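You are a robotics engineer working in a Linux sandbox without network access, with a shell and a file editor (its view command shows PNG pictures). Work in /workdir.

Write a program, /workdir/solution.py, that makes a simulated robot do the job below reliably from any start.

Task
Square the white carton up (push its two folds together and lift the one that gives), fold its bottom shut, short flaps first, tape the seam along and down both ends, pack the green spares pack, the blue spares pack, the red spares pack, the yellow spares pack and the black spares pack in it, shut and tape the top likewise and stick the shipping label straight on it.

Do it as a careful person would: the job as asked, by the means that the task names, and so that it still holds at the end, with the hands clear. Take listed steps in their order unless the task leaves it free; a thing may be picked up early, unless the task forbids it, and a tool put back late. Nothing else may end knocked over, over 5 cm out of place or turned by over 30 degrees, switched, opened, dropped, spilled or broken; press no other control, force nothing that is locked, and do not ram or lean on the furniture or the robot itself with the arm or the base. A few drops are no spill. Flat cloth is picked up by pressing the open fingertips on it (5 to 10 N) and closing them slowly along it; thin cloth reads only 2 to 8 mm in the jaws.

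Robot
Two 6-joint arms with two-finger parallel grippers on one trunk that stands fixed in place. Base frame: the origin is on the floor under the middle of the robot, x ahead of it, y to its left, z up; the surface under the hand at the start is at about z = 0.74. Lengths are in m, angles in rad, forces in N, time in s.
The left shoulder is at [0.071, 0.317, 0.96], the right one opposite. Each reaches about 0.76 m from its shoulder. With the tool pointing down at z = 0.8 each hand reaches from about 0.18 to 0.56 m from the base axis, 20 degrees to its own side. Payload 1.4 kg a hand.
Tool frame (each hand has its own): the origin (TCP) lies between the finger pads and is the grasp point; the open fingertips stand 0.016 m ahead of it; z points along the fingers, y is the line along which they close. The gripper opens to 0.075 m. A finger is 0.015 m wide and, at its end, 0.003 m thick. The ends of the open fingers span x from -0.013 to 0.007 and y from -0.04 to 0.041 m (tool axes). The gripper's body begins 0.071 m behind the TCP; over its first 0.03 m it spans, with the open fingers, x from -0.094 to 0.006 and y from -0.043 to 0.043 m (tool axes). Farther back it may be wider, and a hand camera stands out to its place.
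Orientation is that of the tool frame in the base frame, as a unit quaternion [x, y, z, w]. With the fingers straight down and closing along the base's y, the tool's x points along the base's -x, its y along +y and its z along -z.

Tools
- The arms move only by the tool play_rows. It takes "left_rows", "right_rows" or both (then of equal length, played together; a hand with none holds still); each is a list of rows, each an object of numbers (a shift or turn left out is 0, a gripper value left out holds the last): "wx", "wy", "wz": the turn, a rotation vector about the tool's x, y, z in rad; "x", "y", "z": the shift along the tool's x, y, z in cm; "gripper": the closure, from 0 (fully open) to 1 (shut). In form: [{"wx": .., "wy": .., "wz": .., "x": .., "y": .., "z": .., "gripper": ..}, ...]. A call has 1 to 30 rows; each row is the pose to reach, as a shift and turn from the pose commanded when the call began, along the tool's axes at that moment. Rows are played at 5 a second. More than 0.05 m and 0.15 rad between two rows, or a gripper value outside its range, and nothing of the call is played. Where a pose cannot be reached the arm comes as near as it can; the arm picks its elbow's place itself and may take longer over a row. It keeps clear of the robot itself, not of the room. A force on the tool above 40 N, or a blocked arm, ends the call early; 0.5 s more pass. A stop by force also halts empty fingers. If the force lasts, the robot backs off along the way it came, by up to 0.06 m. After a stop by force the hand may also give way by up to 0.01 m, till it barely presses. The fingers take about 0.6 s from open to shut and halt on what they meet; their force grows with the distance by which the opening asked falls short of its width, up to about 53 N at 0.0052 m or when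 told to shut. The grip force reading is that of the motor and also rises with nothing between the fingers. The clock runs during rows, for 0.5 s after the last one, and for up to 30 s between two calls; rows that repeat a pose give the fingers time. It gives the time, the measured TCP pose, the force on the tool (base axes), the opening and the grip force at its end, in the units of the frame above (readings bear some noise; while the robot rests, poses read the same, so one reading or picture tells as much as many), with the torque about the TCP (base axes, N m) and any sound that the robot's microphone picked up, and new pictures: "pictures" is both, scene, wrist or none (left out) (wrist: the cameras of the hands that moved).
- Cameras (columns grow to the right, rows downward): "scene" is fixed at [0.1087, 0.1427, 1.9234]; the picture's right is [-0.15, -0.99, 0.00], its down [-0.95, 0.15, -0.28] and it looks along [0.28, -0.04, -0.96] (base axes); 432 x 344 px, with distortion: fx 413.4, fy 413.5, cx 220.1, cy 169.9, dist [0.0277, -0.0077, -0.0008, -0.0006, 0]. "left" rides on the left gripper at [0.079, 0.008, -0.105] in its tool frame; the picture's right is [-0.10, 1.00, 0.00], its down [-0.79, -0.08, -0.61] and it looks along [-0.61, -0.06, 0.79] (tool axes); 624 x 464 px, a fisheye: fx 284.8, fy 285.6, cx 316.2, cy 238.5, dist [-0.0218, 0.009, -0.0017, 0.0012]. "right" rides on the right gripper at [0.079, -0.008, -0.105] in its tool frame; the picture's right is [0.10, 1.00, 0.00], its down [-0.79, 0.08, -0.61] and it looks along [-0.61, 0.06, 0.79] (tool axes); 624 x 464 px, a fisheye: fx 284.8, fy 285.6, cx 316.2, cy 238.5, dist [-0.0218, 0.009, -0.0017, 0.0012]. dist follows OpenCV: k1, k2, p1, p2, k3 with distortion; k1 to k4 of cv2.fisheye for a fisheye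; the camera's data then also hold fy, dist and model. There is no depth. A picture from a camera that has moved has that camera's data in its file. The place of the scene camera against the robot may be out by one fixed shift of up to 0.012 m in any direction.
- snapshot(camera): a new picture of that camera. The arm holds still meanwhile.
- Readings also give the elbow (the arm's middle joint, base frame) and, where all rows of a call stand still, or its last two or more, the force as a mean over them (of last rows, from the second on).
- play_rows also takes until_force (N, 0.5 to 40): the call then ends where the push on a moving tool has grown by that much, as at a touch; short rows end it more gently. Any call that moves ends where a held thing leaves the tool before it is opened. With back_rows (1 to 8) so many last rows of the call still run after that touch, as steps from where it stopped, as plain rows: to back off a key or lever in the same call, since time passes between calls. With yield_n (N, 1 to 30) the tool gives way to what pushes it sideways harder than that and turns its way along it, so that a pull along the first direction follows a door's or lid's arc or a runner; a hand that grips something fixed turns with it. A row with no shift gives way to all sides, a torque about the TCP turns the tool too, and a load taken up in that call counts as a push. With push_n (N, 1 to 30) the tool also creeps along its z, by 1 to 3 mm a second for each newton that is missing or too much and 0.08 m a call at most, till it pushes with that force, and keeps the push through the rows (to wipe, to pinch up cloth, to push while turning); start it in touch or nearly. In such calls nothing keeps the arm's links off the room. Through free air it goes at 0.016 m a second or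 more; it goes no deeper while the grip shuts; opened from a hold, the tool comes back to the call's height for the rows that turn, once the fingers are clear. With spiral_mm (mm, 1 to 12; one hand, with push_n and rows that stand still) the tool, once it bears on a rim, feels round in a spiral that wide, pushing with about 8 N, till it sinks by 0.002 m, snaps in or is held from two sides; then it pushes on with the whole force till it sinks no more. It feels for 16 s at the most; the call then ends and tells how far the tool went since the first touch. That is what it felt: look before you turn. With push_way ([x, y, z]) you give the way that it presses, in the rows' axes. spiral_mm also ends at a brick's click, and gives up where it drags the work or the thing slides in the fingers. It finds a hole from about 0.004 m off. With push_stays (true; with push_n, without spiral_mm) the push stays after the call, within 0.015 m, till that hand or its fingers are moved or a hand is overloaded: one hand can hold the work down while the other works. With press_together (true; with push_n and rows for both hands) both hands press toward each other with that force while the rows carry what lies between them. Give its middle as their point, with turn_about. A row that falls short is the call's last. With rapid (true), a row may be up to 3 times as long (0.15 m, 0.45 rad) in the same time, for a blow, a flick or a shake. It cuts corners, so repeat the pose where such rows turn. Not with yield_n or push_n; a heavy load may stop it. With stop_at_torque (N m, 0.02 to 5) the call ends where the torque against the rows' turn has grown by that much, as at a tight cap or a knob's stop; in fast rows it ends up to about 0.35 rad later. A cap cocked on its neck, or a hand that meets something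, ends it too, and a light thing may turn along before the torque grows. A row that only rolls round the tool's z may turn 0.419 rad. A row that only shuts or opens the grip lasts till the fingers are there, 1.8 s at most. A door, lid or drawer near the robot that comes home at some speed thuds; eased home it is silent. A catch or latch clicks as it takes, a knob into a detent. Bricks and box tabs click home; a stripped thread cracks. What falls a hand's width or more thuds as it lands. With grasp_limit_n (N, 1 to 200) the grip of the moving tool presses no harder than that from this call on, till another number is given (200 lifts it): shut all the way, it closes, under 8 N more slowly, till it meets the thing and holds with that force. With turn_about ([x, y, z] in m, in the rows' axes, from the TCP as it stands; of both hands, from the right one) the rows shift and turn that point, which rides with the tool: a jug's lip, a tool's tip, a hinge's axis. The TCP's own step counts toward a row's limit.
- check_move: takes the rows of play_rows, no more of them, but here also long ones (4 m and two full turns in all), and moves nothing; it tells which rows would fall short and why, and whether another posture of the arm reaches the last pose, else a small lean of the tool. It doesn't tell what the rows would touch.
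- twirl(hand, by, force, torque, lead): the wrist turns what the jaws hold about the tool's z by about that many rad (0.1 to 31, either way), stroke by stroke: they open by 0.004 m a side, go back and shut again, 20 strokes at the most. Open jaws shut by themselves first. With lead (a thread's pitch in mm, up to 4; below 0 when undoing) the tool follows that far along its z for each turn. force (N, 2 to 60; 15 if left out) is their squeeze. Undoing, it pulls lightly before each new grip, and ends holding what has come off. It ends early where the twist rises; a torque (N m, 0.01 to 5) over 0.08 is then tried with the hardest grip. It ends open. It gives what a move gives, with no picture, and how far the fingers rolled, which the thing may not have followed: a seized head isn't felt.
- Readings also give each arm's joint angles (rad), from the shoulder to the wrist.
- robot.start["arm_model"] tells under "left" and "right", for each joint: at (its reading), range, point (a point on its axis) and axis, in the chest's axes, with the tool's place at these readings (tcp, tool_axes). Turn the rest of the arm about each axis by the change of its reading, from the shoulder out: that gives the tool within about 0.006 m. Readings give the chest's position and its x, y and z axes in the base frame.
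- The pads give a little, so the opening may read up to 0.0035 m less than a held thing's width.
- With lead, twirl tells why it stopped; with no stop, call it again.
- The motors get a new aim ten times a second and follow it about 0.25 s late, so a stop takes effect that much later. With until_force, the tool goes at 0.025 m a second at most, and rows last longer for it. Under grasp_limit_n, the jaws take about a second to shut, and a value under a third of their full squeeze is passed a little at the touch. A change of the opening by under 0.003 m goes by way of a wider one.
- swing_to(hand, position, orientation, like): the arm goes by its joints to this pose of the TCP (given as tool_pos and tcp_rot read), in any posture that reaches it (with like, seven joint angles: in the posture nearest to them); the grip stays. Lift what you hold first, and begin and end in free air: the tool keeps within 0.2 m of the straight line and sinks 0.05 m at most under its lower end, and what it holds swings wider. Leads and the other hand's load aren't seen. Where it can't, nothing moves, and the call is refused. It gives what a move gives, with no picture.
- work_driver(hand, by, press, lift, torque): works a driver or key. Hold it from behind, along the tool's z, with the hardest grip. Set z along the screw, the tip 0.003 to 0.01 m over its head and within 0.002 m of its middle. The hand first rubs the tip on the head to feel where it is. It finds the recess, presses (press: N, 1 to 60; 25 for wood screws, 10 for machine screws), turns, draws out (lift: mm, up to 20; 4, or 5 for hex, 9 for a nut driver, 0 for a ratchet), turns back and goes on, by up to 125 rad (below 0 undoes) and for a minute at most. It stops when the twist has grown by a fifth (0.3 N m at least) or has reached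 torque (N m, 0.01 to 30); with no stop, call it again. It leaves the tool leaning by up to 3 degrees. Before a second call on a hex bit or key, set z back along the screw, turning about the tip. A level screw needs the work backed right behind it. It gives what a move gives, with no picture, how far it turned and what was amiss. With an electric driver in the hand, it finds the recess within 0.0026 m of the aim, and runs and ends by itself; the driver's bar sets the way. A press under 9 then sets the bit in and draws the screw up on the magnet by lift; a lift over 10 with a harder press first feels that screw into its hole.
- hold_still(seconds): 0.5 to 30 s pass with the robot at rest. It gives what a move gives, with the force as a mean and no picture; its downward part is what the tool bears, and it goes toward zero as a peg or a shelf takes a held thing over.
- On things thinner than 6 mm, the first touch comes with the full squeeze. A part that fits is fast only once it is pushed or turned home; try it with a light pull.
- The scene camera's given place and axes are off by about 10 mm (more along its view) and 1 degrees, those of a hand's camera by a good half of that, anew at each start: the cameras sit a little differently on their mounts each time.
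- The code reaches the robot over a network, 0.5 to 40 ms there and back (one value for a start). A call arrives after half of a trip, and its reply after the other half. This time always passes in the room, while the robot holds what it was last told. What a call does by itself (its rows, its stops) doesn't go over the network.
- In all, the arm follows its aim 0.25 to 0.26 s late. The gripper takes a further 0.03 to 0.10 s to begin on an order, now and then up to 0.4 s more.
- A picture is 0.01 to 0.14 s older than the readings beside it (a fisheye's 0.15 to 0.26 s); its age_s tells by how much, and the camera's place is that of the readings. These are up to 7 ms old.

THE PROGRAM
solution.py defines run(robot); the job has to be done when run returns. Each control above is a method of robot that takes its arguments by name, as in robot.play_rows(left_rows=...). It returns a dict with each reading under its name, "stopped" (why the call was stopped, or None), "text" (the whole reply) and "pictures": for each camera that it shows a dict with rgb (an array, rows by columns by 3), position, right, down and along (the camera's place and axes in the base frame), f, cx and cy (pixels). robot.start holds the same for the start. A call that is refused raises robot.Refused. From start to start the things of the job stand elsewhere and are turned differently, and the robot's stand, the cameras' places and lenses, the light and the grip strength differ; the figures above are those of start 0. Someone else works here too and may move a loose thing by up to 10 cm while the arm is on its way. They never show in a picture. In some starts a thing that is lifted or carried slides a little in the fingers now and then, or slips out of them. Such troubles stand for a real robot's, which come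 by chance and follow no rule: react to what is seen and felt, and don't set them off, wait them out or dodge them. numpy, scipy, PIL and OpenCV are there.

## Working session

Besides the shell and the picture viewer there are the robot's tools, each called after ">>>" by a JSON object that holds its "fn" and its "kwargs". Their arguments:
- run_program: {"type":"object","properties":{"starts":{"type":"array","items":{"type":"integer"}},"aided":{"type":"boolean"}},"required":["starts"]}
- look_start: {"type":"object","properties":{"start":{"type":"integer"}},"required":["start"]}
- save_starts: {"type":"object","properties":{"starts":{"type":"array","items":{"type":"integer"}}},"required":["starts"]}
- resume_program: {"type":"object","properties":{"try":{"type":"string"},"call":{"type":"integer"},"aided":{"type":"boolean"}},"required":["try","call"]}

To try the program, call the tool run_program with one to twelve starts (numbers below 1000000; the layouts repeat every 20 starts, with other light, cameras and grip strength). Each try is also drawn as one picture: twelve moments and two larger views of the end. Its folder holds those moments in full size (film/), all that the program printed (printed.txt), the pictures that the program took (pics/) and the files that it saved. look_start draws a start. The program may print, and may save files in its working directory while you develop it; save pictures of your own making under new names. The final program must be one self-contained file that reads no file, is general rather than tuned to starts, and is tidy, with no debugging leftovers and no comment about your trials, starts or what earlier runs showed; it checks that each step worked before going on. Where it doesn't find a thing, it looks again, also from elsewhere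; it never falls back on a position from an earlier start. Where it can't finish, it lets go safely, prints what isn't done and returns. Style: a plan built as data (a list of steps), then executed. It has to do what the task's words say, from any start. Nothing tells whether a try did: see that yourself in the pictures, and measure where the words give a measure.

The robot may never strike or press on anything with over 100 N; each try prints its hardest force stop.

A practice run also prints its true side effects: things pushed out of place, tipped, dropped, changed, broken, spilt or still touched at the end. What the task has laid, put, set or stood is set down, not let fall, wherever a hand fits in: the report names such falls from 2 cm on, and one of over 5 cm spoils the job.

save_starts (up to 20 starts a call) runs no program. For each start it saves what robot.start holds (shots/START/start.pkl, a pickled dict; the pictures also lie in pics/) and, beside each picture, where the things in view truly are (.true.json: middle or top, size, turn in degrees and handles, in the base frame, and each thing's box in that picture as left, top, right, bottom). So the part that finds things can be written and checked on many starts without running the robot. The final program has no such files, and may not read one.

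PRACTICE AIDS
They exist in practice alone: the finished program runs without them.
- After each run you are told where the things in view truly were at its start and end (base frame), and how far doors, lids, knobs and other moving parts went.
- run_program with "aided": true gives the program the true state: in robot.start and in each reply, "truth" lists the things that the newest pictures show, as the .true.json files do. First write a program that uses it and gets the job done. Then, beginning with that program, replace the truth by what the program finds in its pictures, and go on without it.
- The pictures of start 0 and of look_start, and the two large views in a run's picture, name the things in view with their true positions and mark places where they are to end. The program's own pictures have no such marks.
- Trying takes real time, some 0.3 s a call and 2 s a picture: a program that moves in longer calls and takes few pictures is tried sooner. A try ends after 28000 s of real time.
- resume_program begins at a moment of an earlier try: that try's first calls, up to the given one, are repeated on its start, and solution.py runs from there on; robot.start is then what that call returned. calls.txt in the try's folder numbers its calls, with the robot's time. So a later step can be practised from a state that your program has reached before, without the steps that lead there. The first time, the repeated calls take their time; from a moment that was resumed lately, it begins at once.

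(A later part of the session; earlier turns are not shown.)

```bash
cd /workdir; cat src/k_table.py
```

```text
from j_job import *

# What is looked for at first: by which hand, and between which corners.
SOUGHT = {"sheet": ("left", (0.48, -0.3), (0.9, 0.45)), "feeder": ("right", (0.22, -0.68), (0.82, -0.05)),
          "gun": ("right", (0.12, -0.58), (0.6, 0)), **dict.fromkeys(PACKS, ("left", (0.12, -0.1), (0.85, 0.78))),
          "table": ("right", (0.38, -0.15), (0.73, 0.25))}
# Gaps wished for round the tape gun, the widest first: to other things, to the work, and for the hand that takes it.
GUN_GAPS = np.array([(35, 35, 12), (25, 15, 12), (25, 0, 12), (15, 0, 7), (20, -15, 7), (4, -15, 6), (4, -30, 4)]) / 1000


def calibrate(job):
    """Find the flat carton, and from many views of it how the arms and their cameras are off."""
    job.things["unseen"] = UNSEEN
    job.rest(*job.arms)
    for y, swing in ((0.05, 20), (0.15, 0), (-0.05, 40)):
        views = job.eyes.look(job.arms, np.array([0.42, y, TABLE]), 0.42, 55, swing)
        match, frame = max((search([view], FLAT_PATTERN, (0.17, -0.25), (0.62, 0.35), rad(range(-42, 43, 6))) for view in views), key=lambda found: found[0])
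        if match > 0.6:
            break
    else:
        raise Trouble("the flat carton is not to be seen")
    carton = Carton(frame.then(-Y * FLAT_MIDDLE))
    for arm in job.arms:
        job.rest(job.rig.other(arm))
        for goal in job.planner.varied_views(arm, frame(Y * 0.04 * arm.side), 7):
            job.go({arm: goal})
            views.append(job.eyes.view(arm))
    if job.eyes.calibrate(views, [carton], WIDE)[0] < 60 * len(views):
        raise Trouble("the views of the flat carton do not agree")
    job.things["carton"], job.first_views = carton, views


def survey(job):
    """Find everything else on the table, and refine the calibration on all of it."""
    makers = {"table": make_table, "sheet": make_sheet, "feeder": make_feeder, "gun": make_gun}
    views, found = list(job.first_views), {}
    for arm, (x, y) in product(job.arms[::-1], ((0.55, 0.3), (0.4, 0.45))):
        job.rest(job.rig.other(arm))
        views += job.eyes.look([arm], np.array([x, y * arm.side, TABLE]), 0.38, 65)
    for name, (hand, low, high) in SOUGHT.items():
        found[name] = make_pack(name) if name in PACKS else makers[name]()
        targets = list(product((0.7, 0.3), repeat=2))
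        while not job.eyes.spot(found[name], views, low, high):
            if not targets:
                raise Trouble(f"the {name} is not to be seen")
            arm = getattr(job, hand)
            job.rest(job.rig.other(arm))
            views += job.eyes.look([arm], np.r_[low + np.subtract(high, low) * targets.pop(), TABLE], 0.38, 60)
    job.things.update(found)
    del job.things["unseen"]
    job.rest(job.left)
    views += job.eyes.find(job.right, "feeder")
    job.eyes.calibrate(views, [thing for thing in job.things.values() if thing.outlines], CLOSE)
    job.gun_home = job.things["gun"].frame
    job.layout.choose_stations()
    job.layout.choose_station("label", {"gun": job.things["gun"]}, [label_knack(job.things["feeder"])])


def bring_gun(job, place, near_enough=0.0):
    """Bring the tape gun to a place, tipping it onto its proper side and taking it anew as often as need be; tells whether it lies there."""
    gun, ends = job.things["gun"], [-ROLL, ROLL]
    for _ in range(6):
        off = np.linalg.norm(gun.frame(ends) - place(ends), axis=1).max() if gun.lie == "side" else np.inf
        if off < 0.025:
            return True
        if gun.lie == "side" and job.carry(job.right, "gun", [place], gun_grasps()):
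            job.eyes.confirm(job.right, "gun")
            continue
        lean = tipped(gun.lie)
        stages = [frame.then(lean.p, lean.R) for frame in places_near(place, np.arange(0.2, 0.66, 0.03), np.arange(-0.5, 0.6, 0.03), range(0, 360, 20), 0.1)]
        for arm in job.arms[::-1] if off > near_enough else ():
            if job.carry(arm, "gun", job.layout.free_places("gun", stages, 0.025), gun_grasps(gun.lie)):
                job.eyes.find(arm, "gun")
                break
        else:
            break
    return False


def ready_gun(job):
    """See that the tape gun lies aside, turned so that it can be taken up for taping."""
    arm, gun = job.right, job.things["gun"]
    cartons = [Carton(job.layout.stations[name].frame, STATIONS[name][0], shut=90) for name in ("bottom", "top")]
    handy = lambda frame, room: all(any(job.usable(arm, "gun", frame, [taping_grasp(carton.stance)], room, carton=carton)) for carton in cartons)
    if gun.lie != "side":
        bring_gun(job, job.gun_home)
    if (job.carton.stance != "flat" or job.layout.spare(gun) > 0) and handy(gun.frame, 0.005):
        return
    for apart, spare, room in GUN_GAPS:
        places = places_near(gun.frame, np.arange(0.16, 0.62, 0.015), np.arange(-0.6, -0.1, 0.015), range(-150, 151, 10))
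        if job.carry(arm, "gun", (frame for frame in job.layout.free_places("gun", places, apart, spare) if handy(frame, room)), gun_grasps()):
            return
    raise Trouble("there is no place to lay the tape gun aside")


def stowing_grasps(job, pack, berth, carton):
    """The grasps in which a pack goes to a berth, the roomiest first."""
    arm, knack, walls = job.left, stow_knack(pack, berth), Carton(carton.frame, "upright")
    walls.hollow = True
    gap = job.planner.gauge(arm, ["carton"], {**job.layout.fixtures(), "carton": walls}, (), **knack.shape)
    rated = [(job.planner.rate(arm, knack.keys(arm, carton, grasp), gap, 0.005), grasp) for grasp, in knack.styles]
    return [grasp for room, grasp in sorted(rated, key=lambda pair: -min(pair[0], 0.012)) if room > 0.005]


def drawing_way(job, colour):
    """The best shift by which to slide a pack toward the robot (None if none is clear), and whether it can be grasped there."""
    arm, pack = job.left, job.things[colour]
    others, balls = [box for name, thing in job.things.items() if name != colour for box in thing.boxes()], pack.balls()
    frame, homeward = pack.frame, unit((arm_base(arm.hand) - pack.frame.p) * [1, 1, 0])

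    def worth(shift):
        gap = min(box_gaps(Frame(frame.p + shift * share, frame.R).balls(balls), others).min() for share in np.linspace(0.2, 1, 5))
        graspable = any(job.usable(arm, colour, Frame(frame.p + shift, frame.R), pack_grasps(pack, FAR_TILTS), 0.02))
        return min(gap, 0.008), graspable, min(gap, 0.015), shift @ homeward - np.linalg.norm(shift) * (1.5 if graspable else 0)

    shift = max((rz(rad(bearing)) @ homeward * length for bearing in range(-75, 76, 15) for length in (0.025, 0.045, 0.07, 0.1, 0.14)), key=worth)
    gap, graspable, *_ = worth(shift)
    return (shift, graspable) if gap > 0 else (None, False)


def draw_near(job, colour):
    """Slide a pack toward the robot under the fingertips; tells whether there is a clear way for that."""
    arm, pack = job.left, job.things[colour]
    job.eyes.find(arm, colour)
    frame, shift = pack.frame, drawing_way(job, colour)[0]
    if shift is None:
        return False
    tipping = lambda spot: np.max(np.abs(frame.local(spot + 0.7 * pack.size[2] * unit(shift)))[:2] - pack.size[:2] / 2)
    spots = sorted(frame(grid((0, 0.25, -0.25), (0, 0.12, -0.12, 0.24, -0.24), 1).reshape(-1, 3) * pack.size), key=tipping)
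    spot, style = job.planner.choose(arm, f"reach the {colour} pack", product(spots, product(range(15, 46, 5), (0,), (0, 100, -100))),
                                     lambda spot, style: [dabbing(arm, spot + shift * k, style, up) for k in (0, 1) for up in (0, 0.03)],
                                     enough=0.01, touch=[colour], width=0.015)
    start, end = (dabbing(arm, spot + shift * k, style, 0, 6) for k in (0, 1))
    pull = start.push + 3 * unit(shift)
    job.go({arm: dabbing(arm, spot, style, 0.03, grip=1 if style[2] else 0.8)})
    job.move({arm: [dabbing(arm, spot, style), start, start.but(push=pull), end.but(push=pull), end,
                    dabbing(arm, spot + shift, style), dabbing(arm, spot + shift, style, 0.03)]}, speed=0.05)
    pack.frame = Frame(frame.p + shift, frame.R)
    job.eyes.find(arm, colour)
    return True


def pack_places(job, colour, grasps, spare, carton):
    """Free places from which a pack can be taken in one of these grasps while the carton stands open."""
    places = places_near(job.things[colour].frame, np.arange(0.18, 0.66, 0.025), np.arange(0.1, 0.76, 0.025), range(0, 180, 30))
    return (frame for frame in job.layout.free_places(colour, places, 0.03, spare) if any(job.usable(job.left, colour, frame, grasps, 0.018, open_carton=carton)))


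def free_up(job, colour, spare, carton):
    """Make a pack that cannot be grasped easier to get at, by sliding it or by moving one that is in its way; tells whether that can be done."""
    arm, pack = job.left, job.things[colour]
    apart, reach = lambda frame: np.linalg.norm(frame.p - pack.frame.p), lambda frame: np.linalg.norm(frame.p - arm_base(arm.hand))
    others = {other: job.things[other].frame for other in set(PACKS) & set(job.things) - {colour}}
    in_way = [other for other, frame in others.items() if apart(frame) < (0.2 if reach(frame) < reach(pack.frame) + 0.02 else 0.1)]
    for other in () if drawing_way(job, colour)[1] else sorted(in_way, key=lambda other: reach(others[other])):
        grasps = pack_grasps(job.things[other], FAR_TILTS)
        places = (frame for frame in pack_places(job, other, grasps[:2], spare, carton) if apart(frame) > 0.21)
        if job.carry(arm, other, places, grasps) if any(job.usable(arm, other, others[other], grasps)) else draw_near(job, other):
            return True
    return draw_near(job, colour)


def make_room(job):
    """Bring each pack to where it is out of the way, and can be grasped or drawn near past the open carton."""
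    job.gun_place = job.things["gun"].frame
    job.layout.choose_stations(gun=job.things["gun"])
    arm, carton = job.left, job.layout.stations["pack"]

    def lies_well(colour, spare):
        pack = job.things[colour]
        return job.layout.spare(pack) > spare / 2 and (carton.frame.local(pack.frame.p)[1] > HALF_LENGTH + 0.04 or any(
            job.usable(arm, colour, pack.frame, pack_grasps(pack, FAR_TILTS), max(spare / 2, 0.008), open_carton=carton)))

    for spare in (0.022, 0.022, 0.022, 0.012, 0.004, -0.01, -0.04):
        amiss = [colour for colour in PACKS if not lies_well(colour, spare)]
        if not amiss:
            return
        for colour in sorted(amiss, key=lambda colour: np.linalg.norm(job.things[colour].frame.p - arm_base(arm.hand))):
            grasps = pack_grasps(job.things[colour], FAR_TILTS)
            for _ in range(4):
                if any(job.usable(arm, colour, job.things[colour].frame, grasps)) or not free_up(job, colour, max(spare, 0), carton):
                    break
            if not lies_well(colour, spare):
                wishes = stowing_grasps(job, job.things[colour], BERTHS[colour], carton)[:4], grasps[:8]
                job.carry(arm, colour, chain(*(pack_places(job, colour, wish, max(spare, 0), carton) for wish in wishes)), grasps)
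    raise Trouble("the packs cannot be got out of the way")


def bring_to_hand(job, colour, grasps):
    """Gives one of these grasps in which a pack can be taken, once it or the packs round it have been moved as needed."""
    arm, pack = job.left, job.things[colour]
    for _ in range(8):
        for grasp in job.usable(arm, colour, pack.frame, grasps):
            return grasp
        if not job.carry(arm, colour, pack_places(job, colour, grasps[:4], -1, job.carton), pack_grasps(pack, FAR_TILTS)):
            free_up(job, colour, -1, job.carton)
    raise Trouble(f"the {colour} pack cannot be taken up for packing")


def free_berths(job, colour):
    """Berths for a pack, each on top of whatever lies there: those that bear it and keep it low first, and of these its own."""
    length, width, height = job.things[colour].size
    rated = []
    for x, y, _, lean in (BERTHS[colour], *SPARE_BERTHS):
        sole = patch(width / 2, length / 2, x, y)
        ground = np.zeros(len(sole))
        for pack in job.stowed.values():
            ground = np.maximum(ground, (np.abs(pack.frame.local(sole)) < pack.size / 2)[:, :2].all(1) * (pack.frame(pack.size)[2] - FLOOR))
        level = ground.max()
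        unfit = np.mean(ground > level - 0.005) < 0.55 or job.blocked.count((x, y)) > 1
        rated.append((unfit, max(level + height, 0.056), (x, y, level, lean)))
    return [berth for *_, berth in sorted(rated, key=lambda each: each[:2])]


def is_stowed(job, colour):
    """Look for a pack in the open carton, and note how it lies there."""
    tops = {round(pack.frame(pack.size)[2], 3) for other, pack in job.stowed.items() if other != colour}
    pack = job.eyes.find_inside(job.left, colour, {FLOOR} | tops)
    if pack:
        job.stowed[colour] = pack
        job.things.pop(colour, None)
    return bool(pack)


def stow(job, colour):
    """Set a pack down in the open carton."""
    if colour not in job.things:
        return
    arm, pack = job.left, job.things[colour]
    job.rest(job.right)
    for other in list(job.stowed) if job.retrying and job.blocked else ():
        is_stowed(job, other)
    for berth in free_berths(job, colour):
        grasps = stowing_grasps(job, pack, berth, job.carton)
        if grasps:
            break
    grasp = bring_to_hand(job, colour, grasps)
    job.take(arm, colour, grasp)
    job.eyes.find_carton([job.right])
    job.rest(job.right)
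    above, *down = stowing(job.carton, pack, berth, grasp)
    job.go({arm: above}, speed=0.16)
    try:
        job.move({arm: down}, speed=0.07)
        job.check_grip(arm, colour, pack.width)
        if job.above_goal(arm) > 0.012:
            job.blocked.append(berth[:2])
            raise Trouble(f"the {colour} pack does not go down to its berth")
        job.part_with(arm, Frame(np.add(berth[:3], UP * FLOOR), rz(np.pi / 2)))
        job.stowed[colour], job.blocked = job.things.pop(colour), []
        job.move({arm: arm.goal.but(grip=closure_for(pack.width + 0.008))}, rest=3)
    finally:
        job.move({arm: above}, speed=0.1)


def recover(job):
    """Let go safely, and find whatever has slipped from a hand."""
    job.let_go()
    for name in list(job.fallen):
        arm = job.left if job.things[name].frame.p[1] > -0.03 else job.right
        try:
            job.eyes.find(arm, name)
        except Trouble:
            if not (name in PACKS and job.carton.stance == "upright" and is_stowed(job, name)):
                job.rest(arm)
                job.eyes.find(job.rig.other(arm), name)
        job.fallen.remove(name)
    job.rest(*job.arms)


def return_gun(job):
    """Lay the tape gun back where it was found."""
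    if not bring_gun(job, job.gun_home):
        raise Trouble("the tape gun is not back at its place")
```

```bash
cd /workdir; cat src/e_world.py
```

```text
from b_body import *

HALF_WIDTH, HALF_LENGTH, HALF_DEPTH, FLAP, SKIN = 0.087, 0.122, 0.0505, 0.085, 0.002
HALF_TUBE = HALF_DEPTH + FLAP
SHORT_HINGE = -0.0035
LEFT_FOLD, RIGHT_FOLD = 0.1178, -0.286
PACKS = {"green": (0.09, 0.052, 0.04), "blue": (0.085, 0.05, 0.032), "red": (0.075, 0.045, 0.026),
         "yellow": (0.062, 0.04, 0.03), "black": (0.06, 0.036, 0.024)}
LABEL = (0.114, 0.076, 0.0)
FEEDER_TOP = 0.075
ROLL, ROLLER, TAPE_WIDTH = np.array([0.13, 0.027, 0.029]), np.array([0.232, -0.03, 0.029]), 0.048
GUN_LIES = {"side": Frame([0, 0, 0]), "other side": Frame([0, 0, 2 * ROLL[2]], rx(np.pi)),
            "back": Frame([0, -ROLL[2], 0.032], ry(rad(-20.5)) @ rx(-np.pi / 2)), "belly": Frame([0, ROLL[2], 0.018], ry(rad(-6.3)) @ rx(np.pi / 2))}
HALF_TABLE = np.array([0.35, 0.625])


def block(size, middle=(0, 0, 0)):
    """The eight corners of a box."""
    return (np.indices((2, 2, 2)).reshape(3, -1).T - 0.5) * size + middle


def resting(size, x=0.0, y=0.0):
    return block(size, (x, y, size[2] / 2))


def corners_of(box, margin=0.0):
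    return Frame(box[:, 3], box[:, :3])(block(2 * (box[:, 4] + margin)))


def drum(middle, radius, heights, count=20):
    return np.array([middle + rz(a) @ [radius, 0, z] for a in np.arange(count) * 2 * np.pi / count for z in heights])


def grid(xs, ys, z=0.0):
    return np.stack(np.broadcast_arrays(np.asarray(xs)[:, None], ys, z), -1)


def patch(half_x, half_y, x=0.0, y=0.0, rim=1.0):
    """Points that fill a rectangle, or a band this wide along the inside of its rim."""
    points = grid(*(np.linspace(-half, half, 1 + int(half / 0.001)) for half in (half_x, half_y))).reshape(-1, 3)
    return points[(np.abs(points[:, :2]) > [half_x - rim, half_y - rim]).any(1)] + [x, y, 0]


def ring(inner, outer, middle):
    points = patch(outer, outer)
    return points[np.abs(2 * np.linalg.norm(points, axis=1) - inner - outer) <= outer - inner] + middle * [1, 1, 0]


class Thing:
    """Something that stands on the table.

    solids are the corners of the boxes that it fills; outlines are (corners, look inside, look outside) of convex parts
    whose edges show in pictures; pattern is (look, height, points) for what shows from above, at one of its yaws (degrees).
    A thing that gets carried has a width in the jaws, and a weight that acts at its middle.
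    """

    def __init__(self, solids, outlines=(), pattern=(), yaws=(), width=0.0, weight=0.0, frame=None):
        self.solids, self.outlines, self.pattern, self.yaws = solids, outlines, pattern, yaws
        self.width, self.weight, self.frame = width, weight, frame

    @property
    def centre(self):
        return np.vstack(self.solids).mean(0)

    @property
    def size(self):
        return np.ptp(np.vstack(self.solids), axis=0)

    def boxes(self):
        return [self.frame.box(np.ptp(part, axis=0), (part.max(0) + part.min(0)) / 2) for part in self.solids]

    def balls(self):
        """Balls, in its own axes, that outline it."""
        balls = []
        for part in self.solids:
            radius = np.clip(np.ptp(part, axis=0).min() / 2, 0.002, 0.016)
            steps = [np.linspace(a + radius, b - radius, 1 + int((b - a) / 0.033)) for a, b in zip(part.min(0), part.max(0))]
            balls += [[*middle, radius] for middle in product(*steps)]
        return np.array(balls)

    def moved(self, frame):
        return Thing(self.solids, self.outlines, frame=frame)


def make_pack(colour, face="label"):
    """A spares pack with its label, its base or a side up."""
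    length, width, height = size = np.take(PACKS[colour], (0, 2, 1) if face == "side" else (0, 1, 2))
    return Thing([resting(size)], [(resting(size), "not table", "table")],
                 [(colour, height, patch(length / 2, width / 2, rim=0.005)),
                  ("pale" if face == "label" else colour, height, patch(length / 2 - 0.008, width / 2 - 0.008)),
                  ("table", height / 2, patch(length / 2 + 0.025, width / 2 + 0.025, rim=0.012))], range(0, 180, 8), width, 0.7)


def make_gun(lie="side"):
    """The tape gun lying in one of its ways, x along the handle from the handle's middle."""
    frame = GUN_LIES[lie]
    roll, roller, tail, neck = frame([ROLL, ROLLER, [-0.035, 0, ROLL[2]], [0.025, 0, ROLL[2]]])
    handle = frame(block((0.124, 0.023, 0.032), (0, 0, ROLL[2])))
    head = [block(np.abs(frame.R.round()) @ size, frame(middle))
            for size, middle in (((0.106, 0.06, 0.056), ROLL), ((0.06, 0.106, 0.056), ROLL), ((0.07, 0.036, 0.056), ROLLER + [-0.021, 0.004, 0]))]
    if lie == "side":
        pattern = [("red", 0.045, patch(0.055, 0.008)), ("tape", 0.054, ring(0.039, 0.05, roll)), ("red", 0.055, ring(0, 0.033, roll))]
    elif lie == "other side":
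        pattern = [("red", 0.045, patch(0.055, 0.008)), ("tape", 0.054, ring(0.039, 0.05, roll)), ("not tape", 0.055, ring(0, 0.033, roll))]
    else:
        pattern = [(look, z + radius, patch(*half, x)) for look, (x, _, z), radius, *half in (
            ("red", tail, 0.008, 0.02, 0.01), ("red", neck, 0.008, 0.02, 0.01), ("tape", roll, 0.048, 0.025, 0.021), ("tape", roller, 0.006, 0.006, 0.018))]
    gun = Thing([handle, *head], [(handle, "red", "not red"), (frame(drum(ROLL, 0.053, (-0.024, 0.024))), "tape", "table")],
                pattern, range(0, 360, 8), np.ptp(handle[:, 1]), 3.8)
    gun.lie = lie
    return gun


def make_feeder():
    """The label feeder, x along the offered label from that label's middle and away from its free end."""
    label = block(LABEL, (0, 0, FEEDER_TOP))
    return Thing([resting((0.118, 0.12, FEEDER_TOP), 0.027), label], [(label, "card", "not card")],
                 [("pale", FEEDER_TOP, patch(0.055, 0.036, rim=0.006)), ("black", FEEDER_TOP, patch(0.008, 0.05, 0.07)),
                  ("black", FEEDER_TOP, np.r_[patch(0.04, 0.006, 0.02, 0.048), patch(0.04, 0.006, 0.02, -0.048)]),
                  ("pale", FEEDER_TOP, patch(0.008, 0.034, -0.046))], range(-72, 73, 6))


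def make_sheet():
    """The instruction sheet that leans back on its stand, from the middle of its foot."""
    steps = [resting((0.2 - 0.025 * k, 0.43, 0.045 * (k + 1)), 0.1 + 0.0125 * k) for k in range(6)]
    face = np.array([[0.15 * k, y, 0.003 + 0.255 * k] for y in (-0.21, 0.21) for k in (0, 1)])
    return Thing(steps, [(face, "card", "table")],
                 [("card", 0, patch(0.008, 0.2, 0.012)), ("table", 0, patch(0.008, 0.2, -0.012))]
                 + [("table", 0, patch(0.01, 0.02, 0, y)) for y in (-0.24, 0.24)], range(-21, 22, 3))


def make_table():
    """The table from its middle, with the wall that may stand at its right end."""
    end = -HALF_TABLE[1]
    return Thing([block((2.0, 0.2, 2.0), (0, end - 0.1, 0))], [],
                 [("table", 0, patch(*HALF_TABLE - 0.002, rim=0.024)), ("not table", 0, patch(*HALF_TABLE + 0.026, rim=0.024)),
                  ("table", 0, patch(0.3, 0.012, 0, end + 0.014)), ("not table", 0, patch(0.3, 0.012, 0, end - 0.014))], range(-4, 5))


def overturned(name):
    """The other ways in which a thing may lie once it has fallen."""
    if name in PACKS:
        return [make_pack(name, face) for face in ("label", "side", "base")]
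    return [make_gun(lie) for lie in GUN_LIES if name == "gun"]


def tipped(lie):
    """How the tape gun is leaned from one way of lying, so that it settles on its proper side, or from the other side on its back."""
    on, angle = {"side": (lie, 0), "back": (lie, 60), "belly": (lie, -60), "other side": ("back", -18)}[lie]
    edge, upright, lying = -Y * np.sign(angle) * ROLL[2], GUN_LIES[on], GUN_LIES[lie].inverse()
    return Frame(edge, rx(rad(angle))).then(upright.p - edge, upright.R).then(lying.p, lying.R)


UNSEEN = Thing([resting((1.0, 2.0, 0.08), 0.6), resting((0.5, 2.0, 0.3), 0.8), block((2.0, 0.2, 2.0), (0.5, -0.57, 0))], frame=standing(0, 0, 0))
FLAP_WAYS = {"far": X, "near": -X, "left": Y, "right": -Y}
FLAT_SECTION = [(LEFT_FOLD, 0), (LEFT_FOLD, 0.0078), (-0.05, 0.0137), (RIGHT_FOLD, 0.0137), (RIGHT_FOLD, 0.006), (-0.12, 0)]
SECTION = [(a * (HALF_WIDTH + notch), b * (HALF_LENGTH - notch)) for a, b, notch in product((1, -1), (1, -1), (SKIN, -SKIN))]


class Carton(Thing):
    """The carton; its frame lies on the table under its body's middle, y along its long side.

    Its stance is flat, tube (lying, both ends open), on flaps (bottom up), on side (bottom shut) or upright; slant is
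    the angle between its walls; flaps holds the angles, in degrees, of the flaps that are uppermost.
    """

    def __init__(self, frame, stance="flat", slant=90, shut=0):
        self.frame, self.stance, self.slant = frame, stance, 2 if stance == "flat" else slant
        self.flaps = dict.fromkeys(FLAP_WAYS, shut) if stance in ("on flaps", "upright") else {}
        self.hollow = False

    def but(self, **changes):
        other = deepcopy(self)
        vars(other).update(changes)
        return other

    def off(self, other):
        """How far its ends are from those of another."""
        ends = [Y * HALF_LENGTH, -Y * HALF_LENGTH]
        return np.linalg.norm(self.frame(ends) - other.frame(ends), axis=1).max()

    @property
    def solids(self):
        if self.stance == "flat":
            return [np.array([[x, y, z] for x in (-HALF_TUBE, HALF_TUBE) for y, z in FLAT_SECTION])]
        if self.stance in ("tube", "on side"):
            ends = -HALF_TUBE, HALF_TUBE if self.stance == "tube" else HALF_DEPTH + SKIN
            wall = rx(rad(90 - self.slant))[:, 2]
            return [np.array([[x, y, 0] + wall * (z + HALF_WIDTH + SKIN) for x in ends for z, y in SECTION])]
        return [np.array([self.skew[:, 0] * x + [0, y, z] for x, y in SECTION for z in (0, self.top.p[2] - TABLE + SKIN)])]

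    @property
    def skew(self):
        """How the end walls of the standing carton are turned out of square."""
        return rz(rad(self.slant - 90))

    @property
    def outlines(self):
        looks = ("card", "not card") if self.stance == "flat" else ("wall", "table")
        return [(np.vstack(self.solids + [self.frame.local(flap) for flap in self.raised()]), *looks)]

    @property
    def middle(self):
        return self.frame.then(UP * {"on flaps": HALF_TUBE + 0.0005, "upright": HALF_DEPTH + SKIN}.get(self.stance, HALF_WIDTH + SKIN))

    @property
    def top(self):
        """A frame between the hinges of the upper long flaps."""
        return self.middle.then(UP * HALF_DEPTH)

    def flap_boxes(self):
        boxes = []
        for name, angle in self.flaps.items():
            way = FLAP_WAYS[name]
            out, half = (HALF_WIDTH, HALF_LENGTH) if way[0] else (HALF_LENGTH, HALF_WIDTH)
            place, facing = (self.skew @ way * out, way) if way[0] else (way * out + UP * SHORT_HINGE, self.skew @ way)
            hinge = self.top.then(place, axes(UP, facing) @ ry(-rad(angle)))
            boxes.append(hinge.box((2 * SKIN, 2 * half - 0.01, FLAP), UP * FLAP / 2))
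        return boxes

    def raised(self):
        """The corners of the flaps that stand straight up."""
        return [corners_of(box) for box, angle in zip(self.flap_boxes(), self.flaps.values()) if angle == 0]

    def boxes(self):
        if not self.hollow:
            return super().boxes() + self.flap_boxes()
        height = self.top.p[2] - TABLE + FLAP
        return [self.frame.box(np.where(way, 0.02, [0.2, 0.27, height]), way * [HALF_WIDTH + 0.008, HALF_LENGTH + 0.008, 0] + UP * height / 2)
                for way in FLAP_WAYS.values()]


FLAT_MIDDLE = (LEFT_FOLD + RIGHT_FOLD) / 2
FLAT_PATTERN = [("card", 0.01, patch(0.133, 0.2, rim=0.04)), ("not card", 0.0, patch(0.16, 0.227, rim=0.022))]
```

```bash
cd /workdir; cat src/j_job.py src/h_poses.py
```

```text
from g_eyes import *
from i_layout import *

HOVER, LIFT = 0.075, 0.035


class Job:
    """What the steps work with: the arms, the eyes, what is known of the table, and picking and placing."""

    def __init__(self, robot):
        self.rig, self.things = Rig(robot), {}
        self.left, self.right = self.arms = self.rig.arms
        self.planner = Planner(self.rig, self.things)
        self.eyes, self.layout = Eyes(self.planner), Layout(self.planner)
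        self.held, self.fallen, self.stowed, self.blocked, self.tape_runs = {}, set(), {}, [], []
        self.first_views, self.gun_home, self.gun_place, self.label_hold = [], None, None, None
        self.retrying, self.overbend, self.tape_aside = False, 129, 0

    @property
    def carton(self):
        return self.things["carton"]

    def move(self, goals, **pace):
        self.rig.move(goals, **pace)

    def go(self, goals, **scene):
        self.planner.go(goals, **scene)

    def rest(self, *arms):
        """Take arms to their own sides, a single one farther out if the other is in the way."""
        goals = {arm: at_rest(arm) for arm in arms if not np.allclose(arm.goal.p, at_rest(arm).p)}
        if len(goals) == 1:
            arm, = goals
            goals[arm] = at_rest(arm, *self.planner.best(arm, zip((0, 0.1, 0.2)), lambda out: [at_rest(arm, out)], enough=0.02)[1])
        if goals:
            self.go(goals)

    def reached(self, within, *arms):
        return all(np.linalg.norm(arm.where(arm.goal.point) - arm.goal.spot) < within for arm in arms)

    def check_reached(self, what, within, *arms):
        if not self.reached(within, *arms):
            raise Trouble(what)

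    def above_goal(self, arm):
        return (arm.where(arm.goal.point) - arm.goal.spot)[2]

    def check_down(self, what, within, arm):
        if self.above_goal(arm) > within:
            raise Trouble(what)

    def check_grip(self, arm, name, width):
        if abs(arm.width + 0.001 - width) > 0.005:
            raise Trouble(f"the {name} is not in the {arm.hand} hand")

    def holds_label(self):
        return self.label_hold is not None and self.right.width < 0.001

    def usable(self, arm, name, frame, grasps, room=0.008, **more):
        """The grasps in which the hand can take or leave a thing at a place, with any more things about."""
        thing = self.things[name]
        others = {other: self.things[other] for other in self.things if other != name}
        gap = self.planner.gauge(arm, [name], {**others, **more}, (), width=min(thing.width + 0.024, JAWS))
        return (grasp for grasp in grasps if self.planner.rate(arm, [holding(frame, grasp, up) for up in np.linspace(0, HOVER, 4)], gap, room) > room)

    def take(self, arm, name, grasp):
        thing = self.things[name]
        self.go({arm: holding(thing.frame, grasp, HOVER, closure_for(thing.width + 0.024))})
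        self.eyes.confirm(arm, name)
        self.move({arm: [holding(thing.frame, grasp, up) for up in (LIFT, 0)]}, speed=0.08)
        self.check_down(f"the {arm.hand} hand has not got down round the {name}", 0.009, arm)
        self.rig.grip(1, arm)
        self.check_grip(arm, name, thing.width)
        self.hold(arm, name, self.things.pop(name), grasp)
        self.move({arm: holding(thing.frame, grasp, LIFT)}, speed=0.08)
        self.check_grip(arm, name, thing.width)

    def hold(self, arm, name, thing, grasp):
        self.held[arm] = name, thing, grasp
        arm.load, arm.burden = (thing.weight, grasp.local(thing.centre)), grasp.inverse().balls(thing.balls())

    def part_with(self, arm, frame):
        name, thing, _ = self.held.pop(arm)
        self.things[name], thing.frame = thing, frame
        arm.load, arm.burden = None, NOTHING

    def put(self, arm, frame=None):
        """Set down what the hand holds, at a place or where it was taken; if it has slid in the fingers, it lands early."""
        name, thing, grasp = self.held[arm]
        frame = frame or thing.frame
        self.go({arm: holding(frame, grasp, LIFT)}, speed=0.16)
        with suppress(Trouble):
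            self.move({arm: holding(frame, grasp)}, speed=0.025, until_force=25)
        self.check_grip(arm, name, thing.width)
        self.part_with(arm, frame)
        self.rig.grip(closure_for(thing.width + 0.024), arm)
        self.move({arm: holding(frame, grasp, HOVER)}, speed=0.1)

    def carry(self, arm, name, places, grasps):
        """Carry a thing to the first of these places that can be reached with it; tells whether there is one."""
        grasps = list(self.usable(arm, name, self.things[name].frame, grasps))
        for frame in places if grasps else ():
            for grasp in self.usable(arm, name, frame, grasps):
                self.rest(self.rig.other(arm))
                self.take(arm, name, grasp)
                self.put(arm, frame)
                return True
        return False

    def way_out(self, arm):
        ways = [UP * 0.04 * up - arm.goal.R[:, 2] * 0.04 * back + Y * 0.04 * arm.side * out for up, back, out in product((1, 0), repeat=3)]
        return arm.goal.but(*self.planner.best(arm, zip(ways), lambda way: [arm.goal.but(way)])[1])

    def let_go(self):
        """Back off whatever the hands touch, set down what they hold, except for the sticky label, and go to rest."""
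        for arm in self.arms:
            if arm in self.held and abs(arm.width - self.held[arm][1].width) > 0.006:
                (name, _, grasp), (p, R) = self.held[arm], arm.pose()
                fallen = Frame(p, R @ grasp.R.T).then(-grasp.p)
                self.part_with(arm, standing(*fallen.p[:2], fallen.yaw))
                self.fallen.add(name)
        if self.label_hold and not self.holds_label():
            self.right.burden, self.label_hold = NOTHING, None
        touching = [arm for arm in self.arms if arm not in self.held and self.planner.gauge(arm)(arm.q) < 0.01]
        if touching:
            self.move({arm: Goal(*arm.pose(), grip=1 if len(arm.burden) else closure_for(arm.width + 0.008)) for arm in touching}, rest=2)
            self.move({arm: self.way_out(arm) for arm in touching}, speed=0.05)
        for arm in list(self.held):
            self.rest(self.rig.other(arm))
            self.put(arm)
        self.rest(*self.arms)
from f_plan import *

TAPING_HOLD, TAPING_TILTS, TAPING_AIMS = 0.045, {"on flaps": 10, "upright": 0}, {"on flaps": 0.003, "upright": -0.004}
FAR_TILTS = (0, 15, 30, 45)
SPRING, CREASE_TIME = 0.61, 10
TURN_FROM, TURN_TO, SLIDING = np.array([(113, 53), (203, 53), (165, 14)])
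SLIDING_SLOPES = [SLIDING, *product((165, 150, 135, 120), (25, 40, 53))]
FLOOR, PINCH_FROM = 0.009, 10
BERTHS = {"green": (0.035, 0.035, 0, 12), "blue": (0.035, -0.06, 0, 12), "red": (-0.024, -0.053, 0, 0),
          "yellow": (-0.024, 0.023, 0, 0), "black": (-0.024, 0.008, PACKS["yellow"][2], 0)}
SPARE_BERTHS = [(x, y, 0, lean) for x, lean in ((0.035, 12), (-0.024, 0), (0.015, 6), (-0.005, 0)) for y in np.arange(-0.06, 0.061, 0.015)]
LABEL_SPOT, LABEL_PINCH, LABEL_BEND, LABEL_TILT = -0.042, -0.041, 0.017, 27

# The way of the fingertips that hold the label: along it and over it, from where they are when it lies flat.
LABEL_PEEL = [(-0.016, 0.009), (-0.046, 0.015), (-0.056, 0.05), (-0.04, 0.13)]
LABEL_LAY = [(0.021, 0.12), (0.021, 0.075), (0.016, 0.05), (0.006, 0.025), (0, 0.006)]
DANGLING_LABEL = np.array([[x, y, z] for x, z in ((0.03, -0.02), (0.055, -0.045), (0.07, -0.07)) for y in (-0.025, 0.025)])

# The roller's way: along the seam, height over the top, the gun's lean, push along the seam, push down.
TAPE_SIGHT = [(-0.135, 0.035, 15, 0, 0)]
TAPE_START = [(-0.17, 0.025, 10, 0, 0), (-0.17, -0.056, 10, 0, 0)]
TAPE_STICK = [(-0.14, -0.056, 15, 0, 0), (-0.136, -0.056, 15, 7, 0)]
TAPE_UP = [(-0.136, -0.013, 15, 7, 0), (-0.138, -0.01, 15, 0, 0), (-0.142, 0.004, 15, 0, 0), (-0.134, 0.025, 15, 0, 0), (-0.108, 0.026, 15, 0, 0),
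           (-0.108, 0.014, 15, 0, 7), (-0.06, 0.014, 15, 0, 7), (0, 0.014, 25, 0, 6.5), (0.03, 0.014, 32, 0, 6.5)]
TAPE_ON = [(0.06, 0.014, 0, 1, 7), (0.085, 0.014, -66, 1.5, 6)]
TAPE_DOWN = [(0.11, 0.014, -66, 2.5, 6), (0.114, 0.022, -67, 0, 0), (0.142, 0.018, -59, 0, 0), (0.146, -0.012, -54, 0, 0),
             (0.136, -0.012, -54, -8, 0), (0.136, -0.02, -54, -8, 2), (0.136, -0.058, -54, -8, 2)]
TAPE_EASE = [(0.143, -0.058, -54, 0, 0)]
TAPE_CUT = [(0.16, -0.058, -30, 0, 0), (0.24, -0.04, -16, 0, 0)]


def aimed(frame, spot, R, point=TIP, push=(0, 0, 0), grip=None):
    return Goal(frame(spot), frame.R @ R, point, frame.R @ push, grip)


def inward(arm, pitch, lean, camera):
    """Tool axes: the fingers pitched forward from straight up, then leaned toward the other arm, the camera inside (1) or outside (-1)."""
    way, across = ry(rad(pitch))[:, 2], -Y * arm.side
    c, s = np.cos(rad(lean)), np.sin(rad(lean))
    return axes(way * c + across * s, camera * (across * c - way * s))


def outward(arm, spot, tilt, lean=0, roll=0):
    """Tool axes: the fingers down, tilted away from the shoulder, leaned sideways and rolled."""
    x, y, _ = spot - arm_base(arm.hand)
    return rz(np.arctan2(y, x)) @ ry(-rad(tilt)) @ rx(rad(lean)) @ DOWN @ rz(rad(roll))


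def holding(frame, grasp, up=0.0, grip=None):
    """A grasp on a thing in a frame, drawn out upward in the plane between the fingers."""
    R = frame.R @ grasp.R
    return Goal(frame(grasp.p) + unit(UP - R[:, 1] * R[2, 1]) * up, R, grip=grip)


def pack_grasps(pack, tilts=(0, 8, -8, 15, -15, 22, -22)):
    """Grasps by a pack's top, the more central and upright ones first."""
    length, _, height = pack.size
    ways = sorted(product((0, 0.2, -0.2, 0.36, -0.36), tilts, (0, np.pi)), key=lambda way: abs(way[0]) + abs(way[1]) / 60)
    return [Frame([share * length, 0, height - 0.003], rz(turn) @ ry(rad(tilt)) @ DOWN) for share, tilt, turn in ways]


def gun_grasps(lie="side", turns=(0, np.pi)):
    """Grasps from above by the tape gun's handle."""
    spot = np.maximum(GUN_LIES[lie]([0.03, 0, ROLL[2]]), UP * 0.026)
    return [Frame(spot, ry(-rad(tilt)) @ rz(turn) @ DOWN) for turn in turns for tilt in (0, 15, 30)]


def stowing(carton, pack, berth, grasp):
    """From over the open flaps down to a pack's berth, where those by the far wall lean a little toward the robot."""
    x, y, z, lean = berth
    low = FLOOR + z + pack.width / 2 * np.sin(rad(lean))
    return [holding(carton.frame.then([x, y, height], ry(-rad(angle)) @ rz(-np.pi / 2)), grasp)
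            for height, angle in ((0.22, 14), (0.13, lean), (0.07, lean), (low, lean))]


def beside_fold(side, lean, slew, tilt):
    """Tool axes: the fingers down, leaned toward the carton, slewed, and tilted away from the robot."""
    return rz(side * rad(slew)) @ rx(-side * rad(lean)) @ ry(-rad(tilt)) @ DOWN


def backing(frame, slant, out=0.0, up=0.0, style=(0, 0), **more):
    """The lower edge of the left fingertips against the fold that stays on the table."""
    return aimed(frame, [0, 0.124 + out, up], beside_fold(1, np.interp(slant, [40, 95], [35, 48]), *style), TIP + Y * 0.003, **more)


def lifted_fold(slant):
    return np.array([0, -0.12 - 0.17 * np.cos(rad(slant)), 0.004 + 0.17 * np.sin(rad(slant))])


def prying(frame, slant, out=0.0, up=0.0, style=(0, 0), **more):
    """The back of a right finger against the fold that gives; not leaned at first, so that it bears on the upper layer."""
    lean = np.interp(slant, [8, 65], [0, 20])
    return aimed(frame, lifted_fold(slant) + [-0.005, -out, up], beside_fold(-1, lean, *style), [0.005, 0.0045, 0.009 - lean / 5000], **more)


def bending(frame, slant, out=0.0, up=0.0, style=(0, 0), **more):
    """The right fingers, a little apart, round the lifted fold."""
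    return aimed(frame, lifted_fold(slant) + [0, -out, up], beside_fold(-1, min(45, 88 - slant / 2), *style), [0, -0.002, 0.008], **more)


def clamping(arm, middle, slope, out=0.0, force=0.0, grip=None):
    """Spread fingertips against the middle of an end wall; for lifting they lean far enough for their pads to bear."""
    return aimed(middle, Y * arm.side * (HALF_LENGTH + 0.005 + out), inward(arm, *slope, 1), push=-Y * arm.side * force, grip=grip)


def hoisting(arm, carton, up=0.0, **more):
    """The fingers either side of the hand's own short flap, which stands up."""
    return aimed(carton.top.then(Y * arm.side * HALF_LENGTH, carton.skew), UP * (0.064 + up), ry(rad(143)), (0, 0, 0), **more)


def on_flap(name, angle, radius, off=0.0):
    """A point on the outside of an upper flap that is bent in by an angle, and that side's normal, in the axes of the top."""
    way, c, s = FLAP_WAYS[name], np.cos(rad(angle)), np.sin(rad(angle))
    normal = way * c + UP * s
    return way * [HALF_WIDTH, HALF_LENGTH, 0] + UP * SHORT_HINGE * abs(way[1]) + (UP * c - way * s) * radius + normal * off, normal


def folding(arm, top, angle, off=0.0, force=0.0, grip=None):
    """Shut fingertips on the hand's own short flap."""
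    spot, normal = on_flap(arm.hand, angle, 0.06, 0.004 + off)
    R = inward(arm, np.interp(angle, [0, 70], [150, 175]), np.interp(angle, [0, 120], [52, 32]), -1)
    return aimed(top, spot, R, push=-normal * force, grip=grip)


def sinking(arm, top, up=0.0, across=-0.036, force=0.0, grip=None):
    """The slanting edges of the right fingers level across both short flaps, clear of the sweep of the far flap."""
    return aimed(top, [across, 0.055, SHORT_HINGE - 0.004 + up], inward(arm, 180, 42, 1), push=-UP * force, grip=grip)


def pinching(arm, top, flap, style, angle, out=0.0, off=0.0, **more):
    """The left fingers round the end of a long flap."""
    R = inward(arm, 180 - FLAP_WAYS[flap][0] * max(angle, PINCH_FROM), *style)
    return aimed(top, on_flap(flap, angle, 0.064, off)[0] + Y * (0.11 + out), R, (0, 0, 0), **more)


def creasing(arm, top, flap, angle, off=0.0, force=0.0, grip=None):
    """The shut right fingertips on a long flap."""
    return aimed(top, on_flap(flap, angle, 0.064, SKIN + off)[0] - Y * 0.07, inward(arm, 165, 18, 1), push=-UP * force, grip=grip)


def straddling(arm, top, up=0.0, force=0.0, out=0.0, grip=None):
    """The open left fingers on both long flaps, either side of the seam."""
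    return aimed(top, [0, 0.085 + out, SKIN + up], inward(arm, np.interp(up, [0.02, 0.07], [180, 168]), 22, -1), push=-UP * force, grip=grip)


def dabbing(arm, spot, style, up=0.0, force=0.0, grip=None):
    """Shut fingertips on a level face."""
    return Goal(spot + UP * up, outward(arm, spot, *style), TIP, -UP * force, grip)


def anchoring(arm, carton, along, *style):
    """The left fingertips over the near flap, and pressing on it, with the arm reaching across the right one."""
    return [dabbing(arm, carton.top([-0.065, along, SKIN]), style, *key) for key in ((0.03, 0), (0, 0), (0, 13))]


def taping_grasp(stance, aside=0.0):
    """The grasp on the tape gun; if that has to be aimed far off the seam, it has turned in the fingers."""
    turned = (aside - np.clip(aside, -0.01, 0.01)) / (ROLLER[0] - TAPING_HOLD)
    return Frame([TAPING_HOLD, 0, ROLL[2]], ry(rad(TAPING_TILTS[stance]) + turned) @ rz(np.pi) @ DOWN)


def taping(carton, way, aside=0.0):
    """The gun along a way, aimed off the seam by as much as the arm and the carton give sideways there."""
    grasp = taping_grasp(carton.stance, aside)
    across = lambda y: aside + TAPING_AIMS[carton.stance] + np.interp(y, [-0.136, 0.03, 0.085, 0.136], [0.005, 0, -0.007, 0.007])
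    return [aimed(carton.top, [across(y), y, z], axes(-X, rx(rad(lean)) @ -UP) @ grasp.R, grasp.local(ROLLER), [0, along, -down])
            for y, z, lean, along, down in way]


def label_place(top):
    return top.then([LABEL_SPOT, 0, SKIN], rz(np.pi / 2))


def label_pressing(arm, top, along, up=0.0, force=0.0):
    """The left fingertips, spread across the label on the carton."""
    return aimed(label_place(top), [along, 0, up], rz(-np.pi / 2) @ inward(arm, 180, 10, -1), push=-UP * force, grip=closure_for(0.045))


def offered_label(feeder):
    return feeder.frame.then(UP * FEEDER_TOP)


def label_holding(frame, way, tilt, slew, camera, gap=0.0):
    """The right fingertips, this far apart, with the lower one under the near end of a label that lies in this frame."""
    R = ry(rad(tilt)) @ rz(rad(slew)) @ axes(X, -Y * camera)
    return [aimed(frame, [LABEL_PINCH + along, 0, up], R, TIP + Y * camera * gap / 2, grip=closure_for(gap)) for along, up in way]


def label_pinching(frame, tilt, *hold):
    """In under the label's free end, up with it till it slopes like the fingers, and shut on it."""
    depth = 0.006 + 0.016 * np.tan(rad(tilt))
    gaps = np.linspace((depth + 0.012) / np.cos(rad(tilt)), 0, 6)
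    lifted = LABEL_BEND * (1 - np.cos(rad(tilt))) / 2, LABEL_BEND * np.sin(rad(tilt))
    return (label_holding(frame, [(-0.036, -depth), (0, -depth), (0, 0)], tilt, *hold, gaps[0])
            + [label_holding(frame, [lifted], tilt, *hold, gap)[0] for gap in gaps])
```

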